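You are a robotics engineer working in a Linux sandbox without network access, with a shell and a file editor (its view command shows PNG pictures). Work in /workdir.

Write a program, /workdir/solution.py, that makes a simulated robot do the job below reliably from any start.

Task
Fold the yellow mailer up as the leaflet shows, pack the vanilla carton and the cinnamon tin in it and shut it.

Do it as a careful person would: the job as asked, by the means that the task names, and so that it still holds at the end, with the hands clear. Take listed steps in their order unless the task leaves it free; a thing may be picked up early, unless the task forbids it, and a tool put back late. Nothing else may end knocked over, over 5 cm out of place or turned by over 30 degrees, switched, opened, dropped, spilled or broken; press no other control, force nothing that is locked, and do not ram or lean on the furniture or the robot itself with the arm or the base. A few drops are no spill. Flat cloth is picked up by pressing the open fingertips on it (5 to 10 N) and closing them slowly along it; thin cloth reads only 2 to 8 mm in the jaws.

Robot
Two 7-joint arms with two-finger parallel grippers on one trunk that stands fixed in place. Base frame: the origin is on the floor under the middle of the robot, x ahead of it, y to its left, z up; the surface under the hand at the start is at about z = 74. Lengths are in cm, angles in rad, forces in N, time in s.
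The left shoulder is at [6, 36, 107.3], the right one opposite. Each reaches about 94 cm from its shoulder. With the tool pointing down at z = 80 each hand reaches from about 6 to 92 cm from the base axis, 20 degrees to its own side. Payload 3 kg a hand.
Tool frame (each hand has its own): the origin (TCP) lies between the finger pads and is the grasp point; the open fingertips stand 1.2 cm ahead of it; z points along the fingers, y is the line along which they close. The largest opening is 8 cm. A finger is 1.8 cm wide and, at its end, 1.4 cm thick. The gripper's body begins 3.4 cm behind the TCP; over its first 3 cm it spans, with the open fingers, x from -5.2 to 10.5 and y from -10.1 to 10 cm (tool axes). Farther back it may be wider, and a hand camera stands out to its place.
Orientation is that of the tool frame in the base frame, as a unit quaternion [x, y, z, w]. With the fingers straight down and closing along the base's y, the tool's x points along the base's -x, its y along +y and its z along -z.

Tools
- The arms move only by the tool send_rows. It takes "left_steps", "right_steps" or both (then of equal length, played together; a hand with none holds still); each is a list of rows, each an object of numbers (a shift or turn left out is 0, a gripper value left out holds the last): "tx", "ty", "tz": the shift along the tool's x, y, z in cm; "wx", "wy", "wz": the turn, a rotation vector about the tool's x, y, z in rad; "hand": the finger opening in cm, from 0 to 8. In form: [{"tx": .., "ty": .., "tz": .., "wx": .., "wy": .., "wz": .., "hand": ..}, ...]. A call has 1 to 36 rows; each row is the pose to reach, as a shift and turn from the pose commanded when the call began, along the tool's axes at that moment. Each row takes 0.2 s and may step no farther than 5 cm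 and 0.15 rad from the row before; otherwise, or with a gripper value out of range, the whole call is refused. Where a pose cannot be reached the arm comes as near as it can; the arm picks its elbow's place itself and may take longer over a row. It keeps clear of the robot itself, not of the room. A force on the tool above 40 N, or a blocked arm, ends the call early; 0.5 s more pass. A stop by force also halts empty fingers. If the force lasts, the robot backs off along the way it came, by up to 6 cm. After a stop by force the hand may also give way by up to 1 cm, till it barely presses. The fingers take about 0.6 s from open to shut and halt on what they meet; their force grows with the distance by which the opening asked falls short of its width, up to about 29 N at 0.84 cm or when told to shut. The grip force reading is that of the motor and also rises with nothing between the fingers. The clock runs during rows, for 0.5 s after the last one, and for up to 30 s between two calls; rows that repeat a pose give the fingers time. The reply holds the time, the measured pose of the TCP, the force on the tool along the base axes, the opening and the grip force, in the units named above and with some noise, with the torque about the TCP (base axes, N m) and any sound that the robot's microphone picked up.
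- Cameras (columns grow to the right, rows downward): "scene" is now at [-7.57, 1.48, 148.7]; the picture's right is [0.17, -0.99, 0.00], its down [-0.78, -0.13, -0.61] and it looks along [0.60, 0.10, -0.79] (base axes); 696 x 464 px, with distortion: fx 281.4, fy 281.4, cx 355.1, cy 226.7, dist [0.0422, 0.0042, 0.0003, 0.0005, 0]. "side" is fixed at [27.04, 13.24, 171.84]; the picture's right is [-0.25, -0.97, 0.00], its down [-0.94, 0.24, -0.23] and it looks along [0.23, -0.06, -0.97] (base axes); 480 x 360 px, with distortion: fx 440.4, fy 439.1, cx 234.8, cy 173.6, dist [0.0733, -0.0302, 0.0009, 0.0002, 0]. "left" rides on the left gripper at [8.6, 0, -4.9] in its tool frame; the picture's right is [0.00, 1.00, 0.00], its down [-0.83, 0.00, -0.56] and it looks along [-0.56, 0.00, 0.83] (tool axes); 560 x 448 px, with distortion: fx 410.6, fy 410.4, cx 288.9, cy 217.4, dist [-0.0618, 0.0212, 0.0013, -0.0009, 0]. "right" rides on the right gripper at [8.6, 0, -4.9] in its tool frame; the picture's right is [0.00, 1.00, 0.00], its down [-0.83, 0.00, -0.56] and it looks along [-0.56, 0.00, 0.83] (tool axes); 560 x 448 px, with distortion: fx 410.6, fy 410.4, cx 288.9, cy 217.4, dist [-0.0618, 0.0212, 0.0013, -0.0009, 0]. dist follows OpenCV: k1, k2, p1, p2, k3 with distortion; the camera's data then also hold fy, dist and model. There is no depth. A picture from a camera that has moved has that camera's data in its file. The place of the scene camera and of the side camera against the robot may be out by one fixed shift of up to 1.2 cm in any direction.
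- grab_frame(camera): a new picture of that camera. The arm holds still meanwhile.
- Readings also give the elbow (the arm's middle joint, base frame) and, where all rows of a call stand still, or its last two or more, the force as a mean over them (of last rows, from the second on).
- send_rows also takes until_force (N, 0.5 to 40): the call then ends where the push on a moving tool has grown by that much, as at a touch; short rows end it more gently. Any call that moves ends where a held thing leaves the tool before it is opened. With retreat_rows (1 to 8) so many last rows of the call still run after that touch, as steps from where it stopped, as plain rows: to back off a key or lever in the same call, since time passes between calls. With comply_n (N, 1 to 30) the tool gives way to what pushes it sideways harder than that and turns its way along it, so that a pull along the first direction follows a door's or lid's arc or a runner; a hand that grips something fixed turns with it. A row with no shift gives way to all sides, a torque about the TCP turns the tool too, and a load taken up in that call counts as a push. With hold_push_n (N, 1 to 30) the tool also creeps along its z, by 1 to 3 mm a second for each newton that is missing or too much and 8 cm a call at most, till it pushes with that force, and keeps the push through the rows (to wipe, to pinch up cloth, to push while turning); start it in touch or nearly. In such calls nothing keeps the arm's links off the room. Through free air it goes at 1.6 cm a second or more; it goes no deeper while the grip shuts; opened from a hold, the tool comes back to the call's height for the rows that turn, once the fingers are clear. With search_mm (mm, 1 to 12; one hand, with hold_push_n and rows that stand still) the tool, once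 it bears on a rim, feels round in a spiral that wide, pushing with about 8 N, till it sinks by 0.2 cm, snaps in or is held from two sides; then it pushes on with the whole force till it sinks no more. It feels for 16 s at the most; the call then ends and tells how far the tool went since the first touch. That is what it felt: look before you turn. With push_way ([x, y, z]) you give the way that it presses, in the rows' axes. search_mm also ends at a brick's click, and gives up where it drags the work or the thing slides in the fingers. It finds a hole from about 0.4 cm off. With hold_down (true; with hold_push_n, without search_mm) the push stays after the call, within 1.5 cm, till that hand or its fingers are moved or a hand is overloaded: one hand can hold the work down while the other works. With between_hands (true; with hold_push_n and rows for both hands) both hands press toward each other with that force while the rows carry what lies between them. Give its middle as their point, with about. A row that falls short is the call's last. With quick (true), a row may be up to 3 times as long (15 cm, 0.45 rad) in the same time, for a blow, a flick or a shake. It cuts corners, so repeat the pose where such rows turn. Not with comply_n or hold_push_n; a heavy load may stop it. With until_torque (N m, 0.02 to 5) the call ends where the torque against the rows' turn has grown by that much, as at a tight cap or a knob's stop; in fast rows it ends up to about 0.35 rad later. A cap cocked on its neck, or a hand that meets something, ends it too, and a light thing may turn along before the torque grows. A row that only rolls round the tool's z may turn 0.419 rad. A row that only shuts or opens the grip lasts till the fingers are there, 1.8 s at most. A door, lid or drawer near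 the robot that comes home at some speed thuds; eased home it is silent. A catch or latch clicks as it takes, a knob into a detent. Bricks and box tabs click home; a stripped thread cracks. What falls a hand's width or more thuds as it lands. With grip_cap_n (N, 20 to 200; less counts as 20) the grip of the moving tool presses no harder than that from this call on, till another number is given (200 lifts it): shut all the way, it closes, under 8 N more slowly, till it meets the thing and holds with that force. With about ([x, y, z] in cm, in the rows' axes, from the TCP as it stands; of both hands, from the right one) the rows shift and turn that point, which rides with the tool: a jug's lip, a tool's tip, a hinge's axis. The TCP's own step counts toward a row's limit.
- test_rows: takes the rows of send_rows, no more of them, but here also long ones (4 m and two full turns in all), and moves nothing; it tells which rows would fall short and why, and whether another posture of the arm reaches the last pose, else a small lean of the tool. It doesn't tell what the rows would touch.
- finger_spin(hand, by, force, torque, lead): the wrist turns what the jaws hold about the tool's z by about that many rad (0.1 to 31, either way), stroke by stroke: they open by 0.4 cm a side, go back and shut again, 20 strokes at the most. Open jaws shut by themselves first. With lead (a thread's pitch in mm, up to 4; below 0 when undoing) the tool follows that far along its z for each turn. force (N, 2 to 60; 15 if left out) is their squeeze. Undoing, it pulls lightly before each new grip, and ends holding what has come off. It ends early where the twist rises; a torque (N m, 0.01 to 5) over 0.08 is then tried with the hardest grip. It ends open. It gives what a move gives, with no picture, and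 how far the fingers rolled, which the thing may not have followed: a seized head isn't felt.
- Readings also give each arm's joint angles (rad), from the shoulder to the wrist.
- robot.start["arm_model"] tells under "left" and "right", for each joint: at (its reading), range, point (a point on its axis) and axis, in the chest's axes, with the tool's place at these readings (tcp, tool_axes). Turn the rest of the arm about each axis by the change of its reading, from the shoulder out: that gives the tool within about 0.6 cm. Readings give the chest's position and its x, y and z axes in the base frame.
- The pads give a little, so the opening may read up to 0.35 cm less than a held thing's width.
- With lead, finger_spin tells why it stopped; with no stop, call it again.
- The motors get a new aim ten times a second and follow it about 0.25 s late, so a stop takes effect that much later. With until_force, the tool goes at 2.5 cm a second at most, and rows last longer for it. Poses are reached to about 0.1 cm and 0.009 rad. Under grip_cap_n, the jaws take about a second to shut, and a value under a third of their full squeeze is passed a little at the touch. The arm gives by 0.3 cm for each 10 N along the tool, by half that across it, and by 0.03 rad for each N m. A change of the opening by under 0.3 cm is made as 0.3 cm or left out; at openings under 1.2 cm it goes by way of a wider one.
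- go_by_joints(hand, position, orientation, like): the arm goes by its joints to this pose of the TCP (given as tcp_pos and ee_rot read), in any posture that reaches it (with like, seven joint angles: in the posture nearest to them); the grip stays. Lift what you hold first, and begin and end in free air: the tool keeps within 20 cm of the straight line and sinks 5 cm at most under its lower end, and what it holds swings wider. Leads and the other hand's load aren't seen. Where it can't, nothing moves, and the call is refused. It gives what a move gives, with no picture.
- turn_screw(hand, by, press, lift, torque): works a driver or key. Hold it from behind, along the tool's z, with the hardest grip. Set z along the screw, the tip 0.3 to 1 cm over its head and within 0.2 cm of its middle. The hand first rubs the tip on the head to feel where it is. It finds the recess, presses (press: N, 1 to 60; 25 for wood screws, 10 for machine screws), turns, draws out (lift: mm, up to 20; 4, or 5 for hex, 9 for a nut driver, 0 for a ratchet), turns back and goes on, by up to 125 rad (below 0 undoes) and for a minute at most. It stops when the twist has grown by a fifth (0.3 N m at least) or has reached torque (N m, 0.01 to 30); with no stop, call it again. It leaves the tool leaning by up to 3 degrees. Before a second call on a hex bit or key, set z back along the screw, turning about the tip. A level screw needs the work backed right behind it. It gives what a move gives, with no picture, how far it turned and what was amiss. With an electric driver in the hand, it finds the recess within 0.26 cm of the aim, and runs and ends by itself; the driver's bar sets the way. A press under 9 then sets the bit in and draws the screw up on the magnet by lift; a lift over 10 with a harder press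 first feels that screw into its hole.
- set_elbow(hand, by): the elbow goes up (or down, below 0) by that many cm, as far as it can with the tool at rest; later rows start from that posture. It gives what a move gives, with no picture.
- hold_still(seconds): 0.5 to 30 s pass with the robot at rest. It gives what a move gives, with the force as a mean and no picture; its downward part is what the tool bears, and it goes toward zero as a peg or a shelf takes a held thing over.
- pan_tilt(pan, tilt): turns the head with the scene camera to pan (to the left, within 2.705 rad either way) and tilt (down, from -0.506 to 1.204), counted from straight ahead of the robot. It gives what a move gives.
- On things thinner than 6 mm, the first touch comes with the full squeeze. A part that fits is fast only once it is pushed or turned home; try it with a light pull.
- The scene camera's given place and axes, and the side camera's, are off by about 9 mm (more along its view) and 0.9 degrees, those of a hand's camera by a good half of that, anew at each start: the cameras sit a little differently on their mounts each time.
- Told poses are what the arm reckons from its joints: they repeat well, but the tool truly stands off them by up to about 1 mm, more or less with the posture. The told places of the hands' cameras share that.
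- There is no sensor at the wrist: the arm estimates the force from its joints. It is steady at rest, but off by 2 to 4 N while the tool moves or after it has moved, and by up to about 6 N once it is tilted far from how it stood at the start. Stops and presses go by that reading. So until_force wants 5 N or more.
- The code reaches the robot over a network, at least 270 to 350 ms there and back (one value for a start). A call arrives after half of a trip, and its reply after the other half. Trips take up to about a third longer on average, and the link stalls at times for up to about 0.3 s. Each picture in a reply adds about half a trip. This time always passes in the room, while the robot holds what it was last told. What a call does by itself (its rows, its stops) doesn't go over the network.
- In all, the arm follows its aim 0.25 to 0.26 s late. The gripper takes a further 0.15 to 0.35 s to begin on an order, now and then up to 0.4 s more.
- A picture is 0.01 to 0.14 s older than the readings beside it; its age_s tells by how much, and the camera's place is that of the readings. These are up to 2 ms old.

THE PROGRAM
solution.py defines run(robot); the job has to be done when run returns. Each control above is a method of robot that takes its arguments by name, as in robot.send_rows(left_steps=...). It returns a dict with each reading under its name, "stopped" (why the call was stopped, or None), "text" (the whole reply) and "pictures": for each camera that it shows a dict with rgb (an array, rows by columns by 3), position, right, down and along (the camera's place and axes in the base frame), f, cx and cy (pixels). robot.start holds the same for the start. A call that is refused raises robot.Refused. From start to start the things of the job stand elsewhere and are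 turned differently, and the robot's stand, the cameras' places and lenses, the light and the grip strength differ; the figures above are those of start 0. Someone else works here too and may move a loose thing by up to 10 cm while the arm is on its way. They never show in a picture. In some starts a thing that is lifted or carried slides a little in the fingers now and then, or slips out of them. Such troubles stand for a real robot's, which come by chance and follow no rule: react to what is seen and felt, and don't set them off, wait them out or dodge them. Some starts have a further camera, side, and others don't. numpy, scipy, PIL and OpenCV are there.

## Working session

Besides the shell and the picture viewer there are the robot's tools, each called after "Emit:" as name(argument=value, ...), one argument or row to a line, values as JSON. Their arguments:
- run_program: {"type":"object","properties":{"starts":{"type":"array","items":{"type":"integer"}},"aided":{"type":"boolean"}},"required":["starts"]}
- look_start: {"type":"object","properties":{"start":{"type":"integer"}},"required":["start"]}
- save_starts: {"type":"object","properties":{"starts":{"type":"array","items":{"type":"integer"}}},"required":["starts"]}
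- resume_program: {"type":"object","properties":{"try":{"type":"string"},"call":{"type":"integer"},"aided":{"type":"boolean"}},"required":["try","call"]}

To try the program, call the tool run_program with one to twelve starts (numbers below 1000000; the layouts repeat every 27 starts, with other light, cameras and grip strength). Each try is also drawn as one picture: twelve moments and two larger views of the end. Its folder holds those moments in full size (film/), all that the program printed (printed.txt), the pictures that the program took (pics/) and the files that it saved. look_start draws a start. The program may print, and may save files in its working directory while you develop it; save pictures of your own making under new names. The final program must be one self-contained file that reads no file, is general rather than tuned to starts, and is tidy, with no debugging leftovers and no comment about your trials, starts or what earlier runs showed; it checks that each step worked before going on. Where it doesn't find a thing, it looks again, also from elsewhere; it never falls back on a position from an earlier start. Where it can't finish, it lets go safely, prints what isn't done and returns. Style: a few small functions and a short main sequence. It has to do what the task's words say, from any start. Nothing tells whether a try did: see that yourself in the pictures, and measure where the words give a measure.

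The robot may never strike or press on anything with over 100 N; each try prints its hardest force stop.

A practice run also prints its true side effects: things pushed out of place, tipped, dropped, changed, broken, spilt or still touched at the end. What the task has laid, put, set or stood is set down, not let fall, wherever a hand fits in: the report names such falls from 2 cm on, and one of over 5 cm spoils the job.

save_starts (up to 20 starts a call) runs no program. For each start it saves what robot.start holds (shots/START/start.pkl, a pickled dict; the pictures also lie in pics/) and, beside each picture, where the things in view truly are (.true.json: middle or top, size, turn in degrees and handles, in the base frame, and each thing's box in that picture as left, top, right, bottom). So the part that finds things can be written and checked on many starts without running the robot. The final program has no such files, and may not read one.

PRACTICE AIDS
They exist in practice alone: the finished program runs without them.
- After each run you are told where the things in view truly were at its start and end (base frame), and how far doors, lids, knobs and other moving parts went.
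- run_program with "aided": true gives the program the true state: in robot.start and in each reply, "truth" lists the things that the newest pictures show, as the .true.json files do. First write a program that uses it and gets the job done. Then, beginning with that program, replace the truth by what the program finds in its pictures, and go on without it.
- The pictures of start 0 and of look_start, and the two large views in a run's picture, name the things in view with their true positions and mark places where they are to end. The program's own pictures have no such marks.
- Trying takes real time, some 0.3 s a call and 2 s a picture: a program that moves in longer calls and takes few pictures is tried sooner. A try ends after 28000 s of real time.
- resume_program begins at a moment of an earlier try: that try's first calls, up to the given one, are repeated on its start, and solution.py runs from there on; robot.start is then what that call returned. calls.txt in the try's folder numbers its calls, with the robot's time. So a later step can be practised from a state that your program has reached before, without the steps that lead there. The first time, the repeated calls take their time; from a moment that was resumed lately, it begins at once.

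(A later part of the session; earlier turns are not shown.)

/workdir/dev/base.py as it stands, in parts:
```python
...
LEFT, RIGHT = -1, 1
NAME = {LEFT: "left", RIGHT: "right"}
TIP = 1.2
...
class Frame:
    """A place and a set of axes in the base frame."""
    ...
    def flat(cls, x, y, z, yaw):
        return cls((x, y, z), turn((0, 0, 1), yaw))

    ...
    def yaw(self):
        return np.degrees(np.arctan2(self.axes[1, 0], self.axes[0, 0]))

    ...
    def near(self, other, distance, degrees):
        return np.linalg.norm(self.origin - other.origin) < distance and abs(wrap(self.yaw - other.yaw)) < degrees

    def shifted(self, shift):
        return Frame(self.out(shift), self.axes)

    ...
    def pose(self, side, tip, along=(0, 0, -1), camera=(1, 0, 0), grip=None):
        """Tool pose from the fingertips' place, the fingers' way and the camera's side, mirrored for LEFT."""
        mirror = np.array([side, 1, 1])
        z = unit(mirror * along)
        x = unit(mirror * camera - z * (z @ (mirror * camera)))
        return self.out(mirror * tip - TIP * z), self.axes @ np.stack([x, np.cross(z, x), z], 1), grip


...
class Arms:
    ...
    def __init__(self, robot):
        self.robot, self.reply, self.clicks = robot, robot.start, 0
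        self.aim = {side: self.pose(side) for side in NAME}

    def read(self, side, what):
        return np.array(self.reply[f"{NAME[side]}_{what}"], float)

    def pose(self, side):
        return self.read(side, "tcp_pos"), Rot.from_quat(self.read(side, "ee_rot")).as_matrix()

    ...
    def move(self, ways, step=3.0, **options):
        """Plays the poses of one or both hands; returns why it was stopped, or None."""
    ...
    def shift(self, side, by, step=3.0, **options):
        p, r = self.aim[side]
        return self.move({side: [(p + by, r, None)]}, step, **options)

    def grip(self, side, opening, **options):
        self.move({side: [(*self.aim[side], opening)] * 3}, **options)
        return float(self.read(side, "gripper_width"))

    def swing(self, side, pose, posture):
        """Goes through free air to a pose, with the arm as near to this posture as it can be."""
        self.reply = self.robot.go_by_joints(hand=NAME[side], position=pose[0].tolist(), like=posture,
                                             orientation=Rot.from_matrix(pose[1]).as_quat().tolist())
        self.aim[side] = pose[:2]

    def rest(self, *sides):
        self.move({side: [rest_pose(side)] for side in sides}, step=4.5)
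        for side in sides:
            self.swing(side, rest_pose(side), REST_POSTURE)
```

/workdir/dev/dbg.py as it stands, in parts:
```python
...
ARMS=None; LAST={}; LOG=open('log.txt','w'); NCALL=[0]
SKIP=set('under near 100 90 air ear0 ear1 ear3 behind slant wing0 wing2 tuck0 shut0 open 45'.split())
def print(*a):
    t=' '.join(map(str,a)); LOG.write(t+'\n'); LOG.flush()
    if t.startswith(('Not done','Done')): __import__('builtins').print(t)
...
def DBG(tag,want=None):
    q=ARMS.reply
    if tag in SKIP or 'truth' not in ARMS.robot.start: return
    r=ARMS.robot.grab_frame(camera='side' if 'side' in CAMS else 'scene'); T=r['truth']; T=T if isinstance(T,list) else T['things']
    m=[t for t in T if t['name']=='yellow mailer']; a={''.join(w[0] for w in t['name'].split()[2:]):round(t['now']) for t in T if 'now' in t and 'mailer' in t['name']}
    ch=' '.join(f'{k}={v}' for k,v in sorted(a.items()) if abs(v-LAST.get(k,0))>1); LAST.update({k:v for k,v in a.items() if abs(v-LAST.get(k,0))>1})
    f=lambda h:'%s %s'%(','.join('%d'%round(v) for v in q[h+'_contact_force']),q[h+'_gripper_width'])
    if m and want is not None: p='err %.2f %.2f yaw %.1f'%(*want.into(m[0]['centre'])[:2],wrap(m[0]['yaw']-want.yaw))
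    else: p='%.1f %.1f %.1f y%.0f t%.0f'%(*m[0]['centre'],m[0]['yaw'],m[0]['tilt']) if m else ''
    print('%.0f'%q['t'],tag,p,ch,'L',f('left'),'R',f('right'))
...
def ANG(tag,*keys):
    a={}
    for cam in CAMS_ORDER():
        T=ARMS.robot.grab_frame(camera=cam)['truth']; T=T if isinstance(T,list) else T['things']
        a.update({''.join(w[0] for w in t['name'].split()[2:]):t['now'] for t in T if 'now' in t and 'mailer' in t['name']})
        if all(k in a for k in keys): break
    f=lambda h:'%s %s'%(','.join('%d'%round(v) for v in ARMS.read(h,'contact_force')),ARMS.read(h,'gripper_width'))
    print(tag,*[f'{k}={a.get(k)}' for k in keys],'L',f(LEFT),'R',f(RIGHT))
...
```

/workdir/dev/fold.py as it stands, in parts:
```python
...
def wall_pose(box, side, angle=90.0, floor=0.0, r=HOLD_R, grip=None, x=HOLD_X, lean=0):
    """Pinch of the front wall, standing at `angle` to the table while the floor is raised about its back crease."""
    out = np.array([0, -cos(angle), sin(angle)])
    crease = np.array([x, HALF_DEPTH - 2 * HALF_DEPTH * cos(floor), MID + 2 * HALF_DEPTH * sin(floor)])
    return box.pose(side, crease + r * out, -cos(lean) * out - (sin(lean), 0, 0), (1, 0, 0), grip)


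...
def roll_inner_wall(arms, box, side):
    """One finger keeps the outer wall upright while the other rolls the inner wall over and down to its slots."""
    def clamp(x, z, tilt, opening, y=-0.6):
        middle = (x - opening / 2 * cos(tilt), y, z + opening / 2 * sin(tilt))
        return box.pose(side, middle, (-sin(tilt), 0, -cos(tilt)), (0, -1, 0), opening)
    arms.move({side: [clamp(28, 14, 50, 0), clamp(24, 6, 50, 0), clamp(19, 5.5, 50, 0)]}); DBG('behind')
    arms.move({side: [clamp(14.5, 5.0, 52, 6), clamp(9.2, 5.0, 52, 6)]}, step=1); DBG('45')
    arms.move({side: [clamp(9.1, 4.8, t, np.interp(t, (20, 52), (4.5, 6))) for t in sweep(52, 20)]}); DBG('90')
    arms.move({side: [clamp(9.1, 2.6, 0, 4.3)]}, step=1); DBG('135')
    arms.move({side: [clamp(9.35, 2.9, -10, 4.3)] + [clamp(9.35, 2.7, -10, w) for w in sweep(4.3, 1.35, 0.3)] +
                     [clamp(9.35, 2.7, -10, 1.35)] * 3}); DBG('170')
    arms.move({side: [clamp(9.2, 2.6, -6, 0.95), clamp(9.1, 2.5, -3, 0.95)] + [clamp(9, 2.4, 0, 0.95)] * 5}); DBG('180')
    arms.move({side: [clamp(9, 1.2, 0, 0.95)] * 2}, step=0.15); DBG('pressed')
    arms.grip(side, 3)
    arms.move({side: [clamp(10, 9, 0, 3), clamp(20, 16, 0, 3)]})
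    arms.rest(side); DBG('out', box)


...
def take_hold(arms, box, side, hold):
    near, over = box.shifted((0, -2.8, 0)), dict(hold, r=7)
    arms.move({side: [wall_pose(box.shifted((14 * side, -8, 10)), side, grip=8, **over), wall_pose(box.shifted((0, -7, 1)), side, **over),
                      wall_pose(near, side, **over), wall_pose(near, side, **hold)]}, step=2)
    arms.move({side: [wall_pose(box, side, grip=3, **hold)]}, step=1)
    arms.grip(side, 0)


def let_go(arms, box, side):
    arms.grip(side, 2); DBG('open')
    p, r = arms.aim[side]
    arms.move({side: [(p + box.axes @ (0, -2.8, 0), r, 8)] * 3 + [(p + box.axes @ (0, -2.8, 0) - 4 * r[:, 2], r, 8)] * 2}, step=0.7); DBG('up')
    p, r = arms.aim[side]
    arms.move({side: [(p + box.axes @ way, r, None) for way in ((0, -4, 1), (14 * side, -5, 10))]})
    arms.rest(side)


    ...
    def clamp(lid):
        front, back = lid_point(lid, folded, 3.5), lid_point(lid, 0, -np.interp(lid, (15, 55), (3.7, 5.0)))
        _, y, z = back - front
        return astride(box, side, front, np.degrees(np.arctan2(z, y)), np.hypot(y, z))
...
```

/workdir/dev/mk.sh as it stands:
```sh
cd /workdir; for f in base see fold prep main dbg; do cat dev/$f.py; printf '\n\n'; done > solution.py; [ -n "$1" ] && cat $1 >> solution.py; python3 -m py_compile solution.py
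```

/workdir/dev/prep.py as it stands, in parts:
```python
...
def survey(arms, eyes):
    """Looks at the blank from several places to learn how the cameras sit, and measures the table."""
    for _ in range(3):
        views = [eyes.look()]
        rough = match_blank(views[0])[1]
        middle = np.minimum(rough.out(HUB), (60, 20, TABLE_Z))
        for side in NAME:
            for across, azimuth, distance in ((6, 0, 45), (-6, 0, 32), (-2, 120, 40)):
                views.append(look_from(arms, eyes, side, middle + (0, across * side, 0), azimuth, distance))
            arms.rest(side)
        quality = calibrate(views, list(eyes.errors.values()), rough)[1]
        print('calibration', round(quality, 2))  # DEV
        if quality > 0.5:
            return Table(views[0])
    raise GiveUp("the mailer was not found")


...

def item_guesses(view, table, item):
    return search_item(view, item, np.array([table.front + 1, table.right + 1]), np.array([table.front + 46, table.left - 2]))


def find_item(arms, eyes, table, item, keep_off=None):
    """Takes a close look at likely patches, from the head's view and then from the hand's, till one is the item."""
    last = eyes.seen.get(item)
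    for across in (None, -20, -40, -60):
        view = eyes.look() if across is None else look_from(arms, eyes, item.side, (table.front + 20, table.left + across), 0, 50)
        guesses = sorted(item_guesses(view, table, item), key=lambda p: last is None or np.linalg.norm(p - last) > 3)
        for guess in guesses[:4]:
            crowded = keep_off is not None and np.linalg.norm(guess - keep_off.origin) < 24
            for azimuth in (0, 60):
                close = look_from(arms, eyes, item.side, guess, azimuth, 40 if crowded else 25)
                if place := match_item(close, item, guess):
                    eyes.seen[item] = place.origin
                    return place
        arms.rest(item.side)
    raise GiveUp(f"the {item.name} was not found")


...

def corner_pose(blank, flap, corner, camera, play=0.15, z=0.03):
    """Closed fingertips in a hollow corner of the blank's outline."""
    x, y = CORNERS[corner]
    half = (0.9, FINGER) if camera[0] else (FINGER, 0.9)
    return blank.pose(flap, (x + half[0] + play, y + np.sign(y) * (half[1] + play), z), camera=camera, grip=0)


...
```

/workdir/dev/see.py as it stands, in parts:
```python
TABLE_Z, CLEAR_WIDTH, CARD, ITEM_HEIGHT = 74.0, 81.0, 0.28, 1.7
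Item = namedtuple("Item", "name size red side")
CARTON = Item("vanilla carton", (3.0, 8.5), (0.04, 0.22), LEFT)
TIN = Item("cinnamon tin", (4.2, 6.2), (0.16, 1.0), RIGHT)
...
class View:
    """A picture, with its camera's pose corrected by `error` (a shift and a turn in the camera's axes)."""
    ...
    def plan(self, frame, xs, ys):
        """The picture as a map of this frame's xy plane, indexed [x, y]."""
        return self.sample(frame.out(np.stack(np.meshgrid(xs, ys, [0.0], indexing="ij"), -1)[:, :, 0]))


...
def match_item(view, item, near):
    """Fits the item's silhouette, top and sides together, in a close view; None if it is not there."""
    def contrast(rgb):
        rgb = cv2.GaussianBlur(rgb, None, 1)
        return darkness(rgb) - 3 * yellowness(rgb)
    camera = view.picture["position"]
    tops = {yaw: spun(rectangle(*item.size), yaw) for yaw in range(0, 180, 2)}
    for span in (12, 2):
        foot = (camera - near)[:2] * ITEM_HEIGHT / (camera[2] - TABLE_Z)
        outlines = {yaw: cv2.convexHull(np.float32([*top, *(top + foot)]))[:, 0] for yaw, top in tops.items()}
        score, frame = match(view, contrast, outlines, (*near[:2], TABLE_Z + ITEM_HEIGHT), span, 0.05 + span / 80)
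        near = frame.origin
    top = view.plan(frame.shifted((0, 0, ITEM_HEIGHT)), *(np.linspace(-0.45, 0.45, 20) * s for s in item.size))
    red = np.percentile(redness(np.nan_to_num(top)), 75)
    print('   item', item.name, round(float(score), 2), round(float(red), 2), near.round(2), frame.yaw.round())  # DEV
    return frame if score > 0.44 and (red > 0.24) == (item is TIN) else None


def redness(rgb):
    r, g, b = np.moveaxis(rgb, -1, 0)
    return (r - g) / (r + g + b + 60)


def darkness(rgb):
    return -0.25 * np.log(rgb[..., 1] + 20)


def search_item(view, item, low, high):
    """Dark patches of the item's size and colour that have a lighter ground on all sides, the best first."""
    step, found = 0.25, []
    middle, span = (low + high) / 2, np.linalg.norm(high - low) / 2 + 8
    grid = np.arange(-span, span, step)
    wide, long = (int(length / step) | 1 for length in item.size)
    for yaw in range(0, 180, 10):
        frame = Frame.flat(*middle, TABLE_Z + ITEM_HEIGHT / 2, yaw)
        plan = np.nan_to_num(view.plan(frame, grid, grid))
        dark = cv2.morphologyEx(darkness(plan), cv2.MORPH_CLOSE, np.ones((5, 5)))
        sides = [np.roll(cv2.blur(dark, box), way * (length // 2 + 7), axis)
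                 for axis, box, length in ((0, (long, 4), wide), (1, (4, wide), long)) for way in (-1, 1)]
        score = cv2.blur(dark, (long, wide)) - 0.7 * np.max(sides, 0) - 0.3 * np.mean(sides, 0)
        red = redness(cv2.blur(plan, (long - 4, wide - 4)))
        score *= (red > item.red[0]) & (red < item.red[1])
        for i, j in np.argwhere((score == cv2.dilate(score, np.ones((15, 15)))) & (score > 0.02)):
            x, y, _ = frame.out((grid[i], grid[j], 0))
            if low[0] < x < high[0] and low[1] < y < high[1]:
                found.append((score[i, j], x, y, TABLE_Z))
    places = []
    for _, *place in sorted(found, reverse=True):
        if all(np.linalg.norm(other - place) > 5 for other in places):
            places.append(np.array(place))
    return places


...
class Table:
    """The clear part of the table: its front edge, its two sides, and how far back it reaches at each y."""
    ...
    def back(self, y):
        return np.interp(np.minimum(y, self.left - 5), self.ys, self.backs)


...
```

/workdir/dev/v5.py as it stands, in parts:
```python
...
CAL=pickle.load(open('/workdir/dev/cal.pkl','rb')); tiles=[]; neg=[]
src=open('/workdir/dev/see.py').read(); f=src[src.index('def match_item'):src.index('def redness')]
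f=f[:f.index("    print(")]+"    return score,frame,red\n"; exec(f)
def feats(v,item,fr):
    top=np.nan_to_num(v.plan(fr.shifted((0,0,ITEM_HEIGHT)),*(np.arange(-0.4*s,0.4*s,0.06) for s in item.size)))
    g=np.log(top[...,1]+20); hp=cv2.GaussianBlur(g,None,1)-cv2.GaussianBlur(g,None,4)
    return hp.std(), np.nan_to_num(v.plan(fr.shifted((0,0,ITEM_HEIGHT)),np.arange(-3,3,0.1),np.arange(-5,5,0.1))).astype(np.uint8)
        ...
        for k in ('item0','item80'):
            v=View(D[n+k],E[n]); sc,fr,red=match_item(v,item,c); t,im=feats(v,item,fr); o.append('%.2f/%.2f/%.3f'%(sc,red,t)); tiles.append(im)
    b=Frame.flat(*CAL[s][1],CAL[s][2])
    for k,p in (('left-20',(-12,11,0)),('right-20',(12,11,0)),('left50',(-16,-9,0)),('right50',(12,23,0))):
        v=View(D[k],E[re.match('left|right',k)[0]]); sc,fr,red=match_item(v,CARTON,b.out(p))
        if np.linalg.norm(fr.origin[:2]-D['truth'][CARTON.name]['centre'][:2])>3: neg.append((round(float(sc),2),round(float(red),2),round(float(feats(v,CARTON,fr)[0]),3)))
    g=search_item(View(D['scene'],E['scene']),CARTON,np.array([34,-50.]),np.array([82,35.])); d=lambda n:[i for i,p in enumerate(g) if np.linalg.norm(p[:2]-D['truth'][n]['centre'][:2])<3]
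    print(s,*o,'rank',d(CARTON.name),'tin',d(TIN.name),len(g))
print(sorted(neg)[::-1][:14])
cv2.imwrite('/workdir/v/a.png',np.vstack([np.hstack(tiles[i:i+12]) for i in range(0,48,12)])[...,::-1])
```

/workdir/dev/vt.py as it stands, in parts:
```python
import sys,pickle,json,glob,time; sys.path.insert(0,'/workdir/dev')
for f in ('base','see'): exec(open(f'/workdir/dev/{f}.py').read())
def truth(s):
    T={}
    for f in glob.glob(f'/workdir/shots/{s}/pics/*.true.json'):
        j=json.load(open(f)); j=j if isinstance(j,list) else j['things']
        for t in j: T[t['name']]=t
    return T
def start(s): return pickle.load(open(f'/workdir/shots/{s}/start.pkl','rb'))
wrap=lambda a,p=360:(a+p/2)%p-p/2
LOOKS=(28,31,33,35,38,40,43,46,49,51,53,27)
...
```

View /workdir/v/a.png

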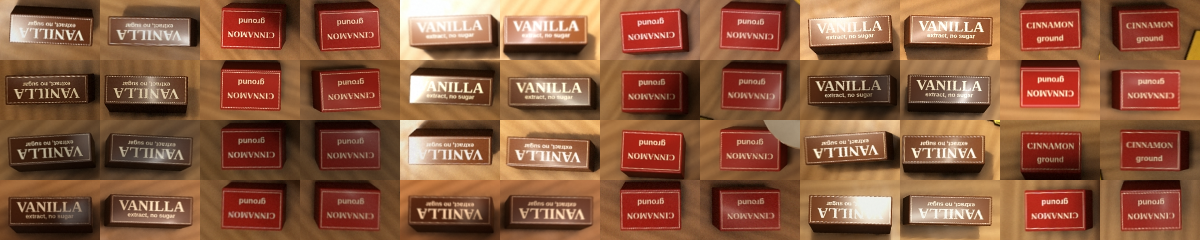

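```bash
cd /workdir; python3 - <<'E'
s=open('dev/see.py').read()
old=s[s.index("    top = view.plan(frame.shifted((0, 0, ITEM_HEIGHT))"):s.index("def redness")]
new='''    top = view.plan(frame.shifted((0, 0, ITEM_HEIGHT)), *(np.arange(-0.4 * s, 0.4 * s, 0.06) for s in item.size))
    red, shade = np.percentile(redness(np.nan_to_num(top)), 75), darkness(np.nan_to_num(top))
    lettering = np.median((cv2.GaussianBlur(shade, None, 1) - cv2.GaussianBlur(shade, None, 4)).std(0))
    print('   item', item.name, round(float(score), 2), round(float(red), 2), round(float(lettering), 3), near.round(2), frame.yaw.round())  # DEV
    return frame if score > 0.42 and lettering > 0.009 and (red > 0.26) == (item is TIN) else None


'''
s=s.replace(old,new)
s=s.replace("""        score *= (red > item.red[0])""","""        grain = cv2.blur(np.abs(darkness(plan) - dark), (long - 4, wide - 4))
        score += np.minimum(grain, score.clip(0))
        score *= (red > item.red[0])""")
open('dev/see.py','w').write(s)
s=open('dev/v5.py').read()
s=s.replace("return score,frame,red\\n","return score,frame,red,lettering\\n").replace("sc,fr,red=match_item(v,item,c); t,im=feats(v,item,fr)","sc,fr,red,t=match_item(v,item,c); _,im=feats(v,item,fr)").replace("sc,fr,red=match_item(v,CARTON","sc,fr,red,t=match_item(v,CARTON").replace("round(float(feats(v,CARTON,fr)[0]),3)","round(float(t),3),s,k").replace("[34,-50.]),np.array([82,35.]","[34,-12.]),np.array([80,Table(View(D['scene'],E['scene'])).left-2]").replace("sorted(neg)[::-1][:14]","[n for n in sorted(neg)[::-1] if n[1]<.3][:12]")
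open('dev/v5.py','w').write(s)
E
python3 dev/v5.py
```

```text
28 0.54/0.13/0.038 0.54/0.09/0.026 0.68/0.46/0.050 0.74/0.40/0.040 rank [0] tin [] 12
31 0.48/0.09/0.014 0.68/0.14/0.020 0.74/0.44/0.045 0.75/0.38/0.036 rank [0] tin [] 10
33 0.55/0.09/0.013 0.61/0.13/0.026 0.76/0.44/0.047 0.73/0.39/0.040 rank [0] tin [] 17
35 0.62/0.17/0.055 0.62/0.12/0.033 0.80/0.44/0.044 0.73/0.39/0.038 rank [0] tin [] 13
38 0.58/0.13/0.036 0.65/0.09/0.029 0.70/0.44/0.049 0.73/0.38/0.037 rank [0] tin [] 13
40 0.63/0.18/0.063 0.65/0.08/0.037 0.74/0.47/0.049 0.79/0.34/0.033 rank [0] tin [] 14
43 0.61/0.16/0.065 0.62/0.07/0.036 0.73/0.42/0.051 0.74/0.31/0.033 rank [0] tin [] 12
46 0.60/0.14/0.028 0.67/0.14/0.029 0.70/0.47/0.051 0.61/0.35/0.034 rank [0] tin [] 15
49 0.66/0.16/0.045 0.65/0.14/0.035 0.71/0.43/0.048 0.76/0.40/0.041 rank [0] tin [] 20
51 0.59/0.18/0.050 0.63/0.12/0.040 0.75/0.46/0.048 0.76/0.36/0.034 rank [0] tin [] 10
53 0.59/0.18/0.050 0.65/0.15/0.043 0.76/0.46/0.045 0.73/0.35/0.033 rank [0] tin [] 17
27 0.57/0.09/0.013 0.61/0.09/0.021 0.76/0.45/0.044 0.77/0.34/0.032 rank [0] tin [] 23
[(0.53, 0.05, 0.008, 35, 'right50'), (0.49, 0.19, 0.01, 53, 'left-20'), (0.49, 0.17, 0.026, 40, 'right50'), (0.47, 0.22, 0.004, 40, 'right-20'), (0.47, 0.11, 0.029, 27, 'right50'), (0.45, 0.16, 0.006, 35, 'left50'), (0.44, 0.19, 0.004, 51, 'left50'), (0.43, 0.13, 0.004, 43, 'left-20'), (0.43, 0.06, 0.031, 27, 'right-20'), (0.41, 0.15, 0.004, 49, 'left50'), (0.4, 0.18, 0.006, 33, 'right50'), (0.4, 0.17, 0.003, 43, 'left50')]
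```

```bash
cd /workdir; python3 - <<'E'
s=open('dev/see.py').read()
s=s.replace("lettering > 0.009","lettering > 0.012").replace("74.0, 81.0, 0.28, 1.7","74.0, 81.0, 0.3, 1.7")
open('dev/see.py','w').write(s)
s=open('dev/base.py').read()
s=s.replace("""        self.aim = {side: self.pose(side) for side in NAME}

    def read""","""        self.level = {side: np.zeros(3) for side in NAME}
        self.aim = {side: self.pose(side) for side in NAME}

    def read""")
s=s.replace("""return self.read(side, "tcp_pos"), Rot""","""return self.read(side, "tcp_pos") - self.level[side], Rot""")
s=s.replace("position=pose[0].tolist(), like=posture,","position=(pose[0] + self.level[side]).tolist(), like=posture,")
s=s.replace('''    def swing(''','''    def touch(self, side, height):
        """Presses the fingertips lightly on a surface of known height below them, to learn the arm's error in z."""
        p, r = self.aim[side]
        self.move({side: [((*p[:2], height + TIP + 0.3), r, 0)]}, step=4)
        self.shift(side, (0, 0, -0.52), step=0.06)
        error = self.pose(side)[0][2] - TIP - height
        print('touch', side, round(error, 2))  # DEV
        if abs(error) < 0.16:
            self.level[side] += (0, 0, error)
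            self.aim[side] = self.aim[side][0] - (0, 0, error), r
        self.move({side: [(p, r, None)]}, step=4)

    def swing(''').replace("[((*p[:2], height + TIP + 0.3), r, 0)]","[(np.r_[p[:2], height + TIP + 0.3], r, 0)]")
open('dev/base.py','w').write(s)
s=open('dev/prep.py').read()
s=s.replace("""distance))
            arms.rest(side)
        quality""","""distance))
            arms.move({side: [Frame(rough.origin, REST.axes).pose(side, (0, 0, 12), grip=0)]}, step=4.5)
            arms.touch(side, TABLE_Z + CARD)
            arms.rest(side)
        quality""").replace("Frame(rough.origin, REST.axes)","Frame.flat(*rough.origin, -90)")
s=s.replace("play=0.15, z=0.03","play=0.15, z=0.15")
old=s[s.index("def item_guesses"):s.index("def find_item")]
s=s.replace(old,'''def item_guesses(view, table, item):
    """Likely places of the item on the clear part of the table, within reach of the hand that takes it."""
    across = (-14, table.left - 2) if item.side == LEFT else (table.right + 1, 14)
    low, high = np.array([(table.front + 1, table.front + 48), across]).T
    return [place for place in search_item(view, item, low, high) if place[0] < table.back(place[1])]


''')
s=s.replace("for across in (None, -20, -40, -60):","for across in (None, 20, 0):").replace("(table.front + 20, table.left + across), 0, 50)","(table.front + 20, -across * item.side), 0, 50)")
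open('dev/prep.py','w').write(s)
s=open('dev/fold.py').read()
s=s.replace("""[wall_pose(box.shifted((14 * side, -8, 10)), side, grip=8, **over), wall_pose(box.shifted((0, -7, 1)), side, **over),
                      wall_pose(near""","""[wall_pose(box.shifted(way), side, grip=8, **over) for way in ((18 * side, 0, 10), (8 * side, -5.6, 6), (0, -5.6, 1))] +
                     [wall_pose(near""")
s=s.replace("for way in ((0, -4, 1), (14 * side, -5, 10))]","for way in ((0, -2.8, 1), (8 * side, -2.8, 6), (18 * side, 3, 10))]")
s=s.replace("""    arms.move({side: [clamp(9, 1.2, 0, 0.95)] * 2}, step=0.15); DBG('pressed')""","""    arms.grip(side, 1.5); DBG('loose')
    arms.move({side: [clamp(9, 1.0, 0, 1.5)] * 2}, step=0.15); DBG('pressed')""")
open('dev/fold.py','w').write(s)
s=open('dev/dbg.py').read()
s=s.replace("round(t['now']) for t in T if 'now' in t and 'mailer' in t['name']}\n    ch=","t['now'] for t in T if 'now' in t and 'mailer' in t['name']}\n    ch=")
s=s.replace("""ch=' '.join(f'{k}={v}' for k,v in sorted(a.items()) if abs(v-LAST.get(k,0))>1); LAST.update({k:v for k,v in a.items() if abs(v-LAST.get(k,0))>1})""","""a={k:v for k,v in sorted(a.items()) if abs(v-LAST.get(k,0))>(0.6 if k in ('bw','fw','rwt','lwt') and v>65 else 3)}; LAST.update(a); ch=' '.join(f'{k}={v if k in ("bw","fw") else round(v)}' for k,v in a.items())""")
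s=s.replace("'under near 100 90 air ear0 ear1 ear3 behind slant wing0 wing2 tuck0 shut0 open 45'","'under near 100 90 air ear0 ear1 ear3 behind slant wing0 wing2 shut0 open 45 caged tipped both left ear2 wing4 pinned'")
open('dev/dbg.py','w').write(s)
E
sh dev/mk.sh
```

```text
(no output)
```

Emit:
run_program(
  starts=[33,49],
  aided=true,
)

```text
start 33: the program ran to its end; ended at 826 s after 372 calls; force stops 1, the hardest at 61 N; side effects: none; picture: runs/051_start33/film.png
truly, at the start (base frame, cm): yellow mailer middle [56.0, -10.7, 74.1], turned 97.0 degrees; vanilla carton middle [51.0, 18.1, 74.8], turned -111.0 degrees; yellow mailer inside top [55.6, -10.8, 74.3], turned 97.0 degrees; cinnamon tin middle [40.4, -31.4, 74.8], turned 118.0 degrees; yellow mailer right inner wall middle [53.7, 7.4, 74.1], turned to 0.0 degrees (shut 90.0, open 0.0); shredding drum middle [52.5, -44.5, 79.5], turned -90.0 degrees; yellow mailer right wall top middle [54.1, 4.2, 74.1], turned to 0.0 degrees (shut 90.0, open 0.0); yellow mailer right front ear middle [62.8, 1.1, 74.1], turned to -0.0 degrees (shut 90.0, open 0.0); yellow mailer right outer wall middle [54.5, 1.0, 74.1], turned to -0.0 degrees (shut 90.0, open 0.0); grater housing middle [62.5, -44.0, 79.0], turned -90.0 degrees; yellow mailer left inner wall middle [58.2, -28.9, 74.1], turned to 0.0 degrees (shut 90.0, open 0.0); yellow mailer left wall top middle [57.8, -25.7, 74.1], turned to 0.0 degrees (shut 90.0, open 0.0); yellow mailer left back ear middle [49.1, -22.5, 74.1], turned to 0.0 degrees (shut 90.0, open 0.0); yellow mailer left outer wall middle [57.4, -22.4, 74.1], turned to -0.0 degrees (shut 90.0, open 0.0); yellow mailer right back ear middle [46.5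, -1.0, 74.1], turned to 0.0 degrees (shut 90.0, open 0.0); yellow mailer left lid wing middle [40.7, -22.6, 74.1], turned to 0.0 degrees (shut 90.0, open 0.0)
truly, at the end (base frame, cm): yellow mailer middle [45.2, -0.8, 74.1], turned -95.0 degrees; vanilla carton middle [45.9, 1.9, 75.1], turned -4.0 degrees; grater housing middle [62.5, -44.0, 79.0], turned -90.0 degrees; shredding drum middle [52.5, -44.5, 79.5], turned -90.0 degrees; heat dial middle [65.5, 48.5, 74.8], turned -90.0 degrees; hinge pin middle [55.7, 51.5, 74.8], turned -90.0 degrees; yellow dish middle [42.0, -44.0, 76.1], turned -90.0 degrees; grater column middle [43.5, -56.0, 77.7], turned -90.0 degrees; drip tray middle [56.7, 61.0, 75.0], turned -90.0 degrees; overflow ring middle [72.0, 58.5, 74.5], turned -90.0 degrees; grater base middle [58.5, -63.0, 76.0], turned -90.0 degrees; leaflet middle [82.4, -63.0, 87.3], turned -90.0 degrees; cheddar chunk middle [43.5, -65.0, 76.1], turned -90.0 degrees; yellow mailer right wall top middle [44.4, -9.3, 80.0], turned to 93.8 degrees (shut 90.0, open 0.0); yellow mailer left wall top middle [45.9, 7.7, 80.1], turned to 88.9 degrees (shut 90.0, open 0.0); yellow mailer right outer wall middle [44.4, -9.7, 77.1], turned to 89.5 degrees (shut 90.0, open 0.0)
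truly, parts that move: yellow mailer right inner wall turns from 90 (shut) to 0 (open) degrees: 0 at the start, 0 to 104.3 on the way, 85.5 at the end; yellow mailer right wall top turns from 90 (shut) to 0 (open) degrees: 0 at the start, -0.1 to 98.9 on the way, 93.8 at the end; yellow mailer right front ear turns from 90 (shut) to 0 (open) degrees: -0 at the start, -0.6 to 159.8 on the way, 89.5 at the end; yellow mailer right outer wall turns from 90 (shut) to 0 (open) degrees: -0 at the start, -2.4 to 90.4 on the way, 89.5 at the end; yellow mailer left inner wall turns from 90 (shut) to 0 (open) degrees: 0 at the start, 0 to 109.5 on the way, 90.4 at the end; yellow mailer left wall top turns from 90 (shut) to 0 (open) degrees: 0 at the start, 0 to 99.3 on the way, 88.9 at the end; yellow mailer left back ear turns from 90 (shut) to 0 (open) degrees: 0 at the start, -0.8 to 158.7 on the way, 90.3 at the end; yellow mailer left outer wall turns from 90 (shut) to 0 (open) degrees: -0 at the start, -2.4 to 90.5 on the way, 89.5 at the end

start 49: the program ran to its end; ended at 682 s after 316 calls; force stops 0; side effects: none; picture: runs/051_start49/film.png
truly, at the start (base frame, cm): yellow mailer middle [51.7, -6.1, 74.1], turned -86.0 degrees; vanilla carton middle [58.1, 21.2, 74.8], turned 19.0 degrees; yellow mailer inside top [52.1, -6.0, 74.3], turned -86.0 degrees; cinnamon tin middle [73.0, -24.5, 74.8], turned -99.0 degrees; shredding drum middle [57.5, -54.5, 79.5], turned -90.0 degrees; yellow mailer left inner wall middle [50.4, 12.2, 74.1], turned to 0.0 degrees (shut 90.0, open 0.0); yellow mailer right inner wall middle [52.9, -24.3, 74.1], turned to 0.0 degrees (shut 90.0, open 0.0); yellow mailer left wall top middle [50.7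, 9.0, 74.1], turned to 0.0 degrees (shut 90.0, open 0.0); yellow mailer left outer wall middle [50.9, 5.7, 74.1], turned to -0.0 degrees (shut 90.0, open 0.0); yellow mailer right wall top middle [52.7, -21.1, 74.1], turned to 0.0 degrees (shut 90.0, open 0.0); yellow mailer left back ear middle [59.1, 5.3, 74.1], turned to 0.0 degrees (shut 90.0, open 0.0); yellow mailer right outer wall middle [52.5, -17.8, 74.1], turned to -0.0 degrees (shut 90.0, open 0.0); grater housing middle [67.5, -54.0, 79.0], turned -90.0 degrees; yellow mailer left front ear middle [42.7, 4.2, 74.1], turned to -0.0 degrees (shut 90.0, open 0.0); yellow dish middle [47.0, -54.0, 76.1], turned -90.0 degrees; yellow mailer right back ear middle [60.6, -16.3, 74.1], turned to 0.0 degrees (shut 90.0, open 0.0)
truly, at the end (base frame, cm): yellow mailer middle [50.0, -1.8, 74.2], turned -90.0 degrees; vanilla carton middle [49.8, 0.9, 75.2], turned 0.0 degrees; hinge pin middle [60.7, 41.5, 74.8], turned -90.0 degrees; shredding drum middle [57.5, -54.5, 79.5], turned -90.0 degrees; grater housing middle [67.5, -54.0, 79.0], turned -90.0 degrees; heat dial middle [70.5, 38.5, 74.8], turned -90.0 degrees; drip tray middle [61.7, 51.0, 75.0], turned -90.0 degrees; yellow dish middle [47.0, -54.0, 76.1], turned -90.0 degrees; overflow ring middle [77.0, 48.5, 74.5], turned -90.0 degrees; grater column middle [48.5, -66.0, 77.7], turned -90.0 degrees; yellow mailer right wall top middle [50.0, -10.3, 80.0], turned to 94.9 degrees (shut 90.0, open 0.0); yellow mailer right outer wall middle [50.0, -10.7, 77.1], turned to 89.6 degrees (shut 90.0, open 0.0); yellow mailer right inner wall middle [50.0, -10.0, 77.1], turned to 85.4 degrees (shut 90.0, open 0.0); yellow mailer left wall top middle [49.9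, 6.7, 80.1], turned to 88.0 degrees (shut 90.0, open 0.0); yellow mailer left outer wall middle [49.9, 7.0, 77.1], turned to 89.5 degrees (shut 90.0, open 0.0); grater base middle [63.5, -73.0, 76.0], turned -90.0 degrees
truly, parts that move: yellow mailer left inner wall turns from 90 (shut) to 0 (open) degrees: 0 at the start, 0 to 100.6 on the way, 91.3 at the end; yellow mailer right inner wall turns from 90 (shut) to 0 (open) degrees: 0 at the start, 0 to 105.2 on the way, 85.4 at the end; yellow mailer left wall top turns from 90 (shut) to 0 (open) degrees: 0 at the start, 0 to 99.3 on the way, 88 at the end; yellow mailer left outer wall turns from 90 (shut) to 0 (open) degrees: -0 at the start, -2.3 to 90.4 on the way, 89.5 at the end; yellow mailer right wall top turns from 90 (shut) to 0 (open) degrees: 0 at the start, 0 to 98.7 on the way, 94.9 at the end; yellow mailer left back ear turns from 90 (shut) to 0 (open) degrees: 0 at the start, -0.5 to 159.3 on the way, 89.5 at the end; yellow mailer right outer wall turns from 90 (shut) to 0 (open) degrees: -0 at the start, -2.2 to 90.4 on the way, 89.6 at the end; yellow mailer left front ear turns from 90 (shut) to 0 (open) degrees: -0 at the start, -1.1 to 163.7 on the way, 89.5 at the end
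```

```bash
cd /workdir; cut -c1-130 runs/051_start33/log.txt | grep -v "^   item\|^   pick\| blank "; echo; sed -n '/pushed/,$p' runs/051_start49/log.txt | cut -c1-130 | grep -v "^   item\|^   pick"
```

```text
touch -1 0.01
touch 1 -0.02
calibration 0.84
   slide {1: (-1, 'wing', (0, 1, 0)), -1: (1, 'front', (1, 0, 0))} 33
  ! 123.9 ["stopped in row 3 (right hand): the arm was blocked (arm near the robot's body); the commanded pose is now the measured
141 slid err -0.59 0.04 yaw -0.4  L 0,1,1 0.0 R -1,-2,0 0.0
   slide {1: (1, 'wing', (1, 0, 0)), -1: (-1, 'front', (0, -1, 0))} 21
174 slid err -0.08 0.40 yaw -0.1  L 2,-1,-1 0.0 R -1,-2,0 0.0
   slide {-1: (-1, 'rear', (1, 0, 0)), 1: (1, 'front', (1, 0, 0))} 4
207 slid err 0.00 0.45 yaw 1.0  L 0,1,0 0.0 R 0,1,1 0.0
281 shut 39.5 0.1 74.2 y-89 t0 fw=59.4 L 1,0,2 0.28 R -1,0,14 7.96
290 up err -0.33 0.13 yaw 0.2 fw=88.3 L -1,3,1 0.28 R -4,-1,10 7.98
298 most 49.5 0.3 77.8 y-89 t140 bw=138.1 fw=-13.9 L 3,2,12 0.28 R 3,-2,10 8.0
317 down err -0.29 0.08 yaw 0.0 bw=59.3 fw=88.3 L 0,1,4 0.28 R -2,0,1 8.0
348 ears err -0.29 0.08 yaw 0.0 bw=64.5 rbe=80 rfe=83 L -1,1,2 0.28 R 0,1,0 6.0
356 back err -0.30 0.15 yaw 0.0 row=23 L 0,-1,2 0.28 R 0,-1,0 6.0
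373 handed err -0.30 0.15 yaw 0.0  L 1,0,1 2.98 R 0,0,3 0.28
399 ear err -0.30 0.15 yaw 0.0 fw=83.5 lbe=82 row=19 L 0,0,2 5.96 R -1,-2,1 0.28
417 handed err -0.30 0.05 yaw 0.0  L -1,2,2 0.28 R 0,0,-1 2.98
426 pushed 45.7 3.3 74.2 y-85 t0 bw=86.2 fw=84.3 L 0,0,1 0.28 R 3,0,2 7.96
429 trapped 45.8 3.3 74.2 y-85 t0 fw=90.8 L -5,2,12 0.28 R 3,0,1 7.96
440 raised 46.0 3.3 74.2 y-85 t0 rbe=89 rfe=89 row=87 L -2,1,9 0.28 R 1,-3,2 0.0
456 135 46.0 3.3 74.2 y-85 t0 riw=39 rwt=99 L 0,-2,8 0.28 R -1,1,2 4.18
  ! 459.9 ['stopped in row 13 (right hand): the held thing left the tool; the commanded pose is now the measured one']
462 170 46.0 3.2 74.2 y-85 t0 bw=83.9 riw=104 rwt=76 L 0,-2,12 0.28 R -1,4,0 1.24
  ! 464.1 ['stopped in row 5 (right hand): the held thing left the tool; the commanded pose is now the measured one']
466 180 46.0 3.2 74.2 y-85 t0 bw=82.8 fw=90.1 rwt=78 L 0,-3,14 0.28 R 0,3,1 0.96
468 loose 46.0 3.2 74.3 y-85 t1 riw=101 L 0,-2,14 0.28 R -1,-1,2 1.44
  ~ 471.4 heard: click, click
471 pressed 46.0 3.2 74.2 y-85 t0 riw=95 row=90 rwt=84 L -1,-4,10 0.28 R -5,-4,18 1.44
482 out err -0.18 0.27 yaw 0.0 bw=83.8 L 1,-1,13 0.28 R -1,1,-1 2.96
503 handed err -0.40 0.05 yaw 0.0 bw=87.8 rwt=85 L 0,-1,1 2.98 R -2,0,0 0.28
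529 back err -0.50 0.05 yaw 0.0 lfe=85 low=23 L -1,2,-1 5.98 R 0,0,2 0.28
539 raised 45.9 -1.7 74.3 y-91 t1 lbe=90 lfe=90 low=90 L 0,7,1 0.0 R -1,-5,1 0.28
554 135 45.9 -1.8 74.2 y-90 t0 liw=35 lwt=99 L -1,6,6 4.28 R 0,-6,0 0.28
  ! 558.8 ['stopped in row 14 (left hand): the held thing left the tool; the commanded pose is now the measured one']
560 170 45.9 -1.8 74.2 y-91 t0 liw=107 lwt=73 L 2,6,4 1.24 R -3,-7,2 0.28
  ~ 562.9 heard: click, click
563 180 45.9 -1.8 74.2 y-91 t0 liw=100 lwt=80 L -1,7,6 0.98 R -2,-8,4 0.28
565 loose 45.9 -1.7 74.2 y-90 t0  L 1,5,3 1.52 R 1,-6,2 0.28
569 pressed 45.9 -1.7 74.2 y-90 t0 bw=89.2 liw=95 lwt=84 L -3,12,21 1.62 R 1,-8,2 0.28
578 out err -0.50 0.05 yaw 0.0 liw=90 lwt=89 L 0,0,0 3.02 R 2,-2,1 0.28
585 up 45.8 -0.6 74.1 y-89 t0  L 1,0,1 3.02 R 0,0,0 8.0
594 tray err -0.40 0.06 yaw 0.0  L 0,0,1 3.02 R 0,-1,0 8.0
616 lowered 45.8 -0.6 74.1 y-89 t0  L 0,0,1 2.88 R 1,1,1 8.0
626 packed 45.8 -0.6 74.1 y-89 t0  L -1,-1,3 3.88 R 1,0,1 8.0
646 lowered 45.8 -0.6 74.1 y-89 t0  L 0,1,2 3.88 R -1,0,3 4.14
655 packed 45.7 -0.9 74.1 y-88 t0  L 0,2,2 3.88 R 0,0,-1 5.14
684 wing3 45.9 -0.9 74.2 y-89 t0 bw=90.2 llw=172 L -1,1,0 0.72 R 1,0,1 0.28
698 tuck0 45.9 -0.9 74.2 y-89 t0 llw=102 L -2,1,1 6.02 R 0,0,-1 0.28
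702 tuck1 45.6 -0.7 74.3 y-88 t2 bw=88.7 l=11 tf=36 L 8,1,3 5.96 R -7,-2,3 0.28
705 tuck2 45.4 -0.8 74.2 y-87 t1 bw=87.5 fw=88.9 l=14 tf=62 L 15,5,24 5.98 R -12,-4,4 0.3
709 tuck3 45.9 -0.9 74.2 y-89 t0 bw=90.5 fw=89.9 l=1 tf=31 L 1,1,1 4.02 R -1,-1,1 0.28
719 up 45.9 -0.9 74.1 y-89 t0  L 0,1,2 4.02 R -1,-1,1 8.0
  ! 738.7 ['stopped in row 1 (left hand): the force on the tool passed its limit at 61 N (the readings are from after the stop); t
756 wing3 45.9 -0.8 74.3 y-89 t1 fw=88.9 rlw=172 L 0,3,8 0.28 R -1,-2,2 0.72
772 up 44.1 -0.9 74.1 y-90 t0 bw=88.9 rlw=102 L -1,0,2 8.0 R 0,0,3 3.22
779 wings 44.1 -0.9 74.1 y-90 t0  L 0,1,2 8.0 R -1,-1,0 3.22
788 press 44.1 -0.9 74.1 y-90 t0 riw=85 rwt=95 L 1,0,2 8.0 R 2,2,24 6.02
797 shut1 44.1 -0.9 74.1 y-90 t0 bw=85.9 l=24 tf=116 L -10,5,20 4.38 R 4,0,23 6.0
800 shut2 44.8 -0.9 74.1 y-93 t0 bw=85.2 l=52 L -9,2,10 4.78 R 1,0,22 6.02
803 shut3 45.2 -0.8 74.1 y-95 t0 bw=87.0 l=63 L -5,0,4 5.1 R 1,-1,22 6.02
806 shut4 45.2 -0.8 74.1 y-95 t0 l=72 L -4,0,3 5.1 R 1,0,22 6.02
809 shut5 45.2 -0.8 74.1 y-95 t0 bw=90.4 l=63 tf=104 L 3,1,4 7.5 R 0,-1,22 6.02
813 off 45.2 -0.8 74.1 y-95 t0 rwt=94 L -1,1,1 7.48 R 0,0,0 6.02
817 shut6 45.2 -0.8 74.1 y-95 t0 l=89 tf=91 L 0,1,4 7.48 R 0,1,2 6.02
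819 shut7 45.2 -0.8 74.1 y-95 t0  L -1,0,0 7.48 R 1,-1,1 6.02
825 shut 45.2 -0.8 74.1 y-95 t0  L 0,0,0 7.48 R -3,1,0 6.02

303 pushed 50.0 -1.7 74.2 y-90 t0 bw=87.2 L 0,-3,2 0.3 R 0,-1,0 7.94
306 trapped 50.0 -1.7 74.2 y-90 t0 bw=88.2 fw=91.2 L -4,-1,9 0.3 R 2,-1,1 7.94
318 raised 50.2 -1.7 74.2 y-90 t0 rbe=89 row=87 L -1,0,11 0.3 R -1,-1,-2 0.0
332 135 50.2 -1.7 74.2 y-90 t0 riw=40 rwt=99 L 0,0,10 0.3 R -1,0,1 4.26
336 170 50.2 -1.9 74.2 y-90 t0 riw=103 rwt=71 L 2,-5,9 0.3 R -1,7,1 1.63
  ! 339.1 ['stopped in row 6 (right hand): the held thing left the tool; the commanded pose is now the measured one']
340 180 50.2 -1.9 74.2 y-90 t0 rwt=75 L 4,-4,9 0.3 R -1,0,0 0.94
343 loose 50.2 -1.9 74.2 y-90 t0 rwt=77 L 0,-1,11 0.3 R 1,-3,-1 1.54
  ~ 346.8 heard: click, click
347 pressed 50.2 -1.8 74.1 y-90 t0 riw=91 row=90 rwt=89 L 1,-2,9 0.3 R -3,-4,14 1.54
356 out err -0.20 0.20 yaw 0.0  L 1,-1,11 0.3 R 0,0,0 3.04
375 handed err -0.30 -0.10 yaw 0.0 fw=90.0 rwt=88 L 1,0,1 2.99 R 0,0,-2 0.3
402 back err -0.60 -0.10 yaw 0.0 lfe=84 low=20 L 0,-1,2 5.98 R 1,-1,3 0.3
412 raised 50.0 -1.8 74.2 y-91 t1 lbe=90 lfe=90 low=90 L 3,1,1 0.0 R -1,-6,1 0.3
427 135 49.9 -1.8 74.2 y-90 t0 liw=34 lwt=99 L 0,4,7 4.39 R 0,-5,-1 0.3
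432 170 49.9 -1.7 74.2 y-90 t0 liw=100 lwt=72 L 0,-1,2 1.82 R 2,-1,-2 0.3
  ~ 434.2 heard: click, click
434 180 49.9 -1.8 74.2 y-90 t0 lwt=80 L 1,4,6 0.97 R 1,-6,-1 0.3
437 loose 49.9 -1.7 74.2 y-90 t0  L 0,0,1 1.5 R 1,-2,-1 0.3
440 pressed 49.9 -1.8 74.2 y-90 t0 bw=89.3 liw=91 lwt=88 L 0,7,19 1.66 R 1,-5,-2 0.3
450 out err -0.30 -0.10 yaw 0.0  L 2,-1,2 3.04 R 0,-2,0 0.3
457 up 49.9 -1.7 74.1 y-90 t0  L 2,0,2 3.04 R 0,-1,-1 7.96
465 tray err -0.30 -0.10 yaw 0.0  L 0,0,2 3.04 R -1,-1,-1 7.96
484 lowered 49.9 -1.7 74.1 y-90 t0  L 0,-2,2 2.9 R 0,-2,1 7.96
494 packed 49.9 -1.7 74.1 y-90 t0  L 0,-1,3 3.84 R -1,-2,-1 7.96
514 lowered 49.9 -1.7 74.1 y-90 t0  L 2,-2,2 3.84 R 0,-2,0 4.14
524 packed 49.8 -1.8 74.1 y-90 t0  L 0,-2,3 3.84 R 1,-1,0 5.13
547 wing3 49.9 -1.8 74.3 y-90 t1 llw=172 L -1,-2,0 0.69 R 2,-2,-1 0.3
561 tuck0 49.8 -1.8 74.2 y-90 t1 llw=98 L 1,0,2 6.0 R 0,-1,0 0.3
565 tuck1 49.6 -1.7 74.4 y-89 t2 bw=88.5 l=11 tf=35 L 9,3,4 5.87 R -7,-3,0 0.3
568 tuck2 49.5 -1.7 74.2 y-88 t0 bw=87.3 fw=88.3 l=15 tf=62 L 14,8,24 5.93 R -8,-5,0 0.32
572 tuck3 49.8 -1.8 74.2 y-90 t0 bw=90.2 fw=90.4 l=3 tf=31 L 1,-1,2 4.0 R 0,-1,0 0.3
582 up 49.8 -1.8 74.1 y-90 t0  L -1,-1,2 4.0 R 1,-2,-2 7.96
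613 wing3 50.0 -1.7 74.2 y-90 t0 l=0 rlw=172 L 1,3,3 0.3 R -1,-6,1 0.67
628 up 50.0 -1.8 74.1 y-90 t0 rlw=97 L 1,-1,0 8.0 R -2,-1,0 3.15
636 wings 50.0 -1.8 74.1 y-90 t0  L 0,-1,0 8.0 R 1,-2,1 3.15
644 press 50.0 -1.8 74.1 y-90 t0 riw=86 rwt=95 L -1,-1,1 8.0 R -1,-1,16 5.96
654 shut1 50.0 -1.8 74.1 y-90 t0 l=22 tf=112 L -2,1,9 4.3 R -1,-1,16 5.98
657 shut2 50.0 -1.8 74.1 y-90 t0 bw=91.3 l=36 L 1,1,5 4.71 R 0,0,17 5.98
659 shut3 50.0 -1.8 74.1 y-90 t0 l=52 L 1,-2,9 5.15 R -1,0,17 5.98
662 shut4 50.0 -1.8 74.1 y-90 t0 l=64 L -1,-4,5 5.13 R -1,0,17 5.96
666 shut5 50.0 -1.8 74.1 y-90 t0 fw=89.5 tf=105 L 3,-1,5 7.66 R -1,-1,18 5.96
670 off 50.0 -1.8 74.2 y-90 t0  L 1,-2,5 7.64 R -1,-1,1 5.96
673 shut6 50.0 -1.8 74.1 y-90 t0 l=89 tf=91 L 0,-2,4 7.64 R -1,0,1 5.96
675 shut7 50.0 -1.8 74.2 y-90 t0  L 1,-2,1 7.59 R -1,-1,1 5.96
682 shut 50.0 -1.8 74.2 y-90 t0  L -1,0,2 7.59 R 1,-1,1 5.96
```

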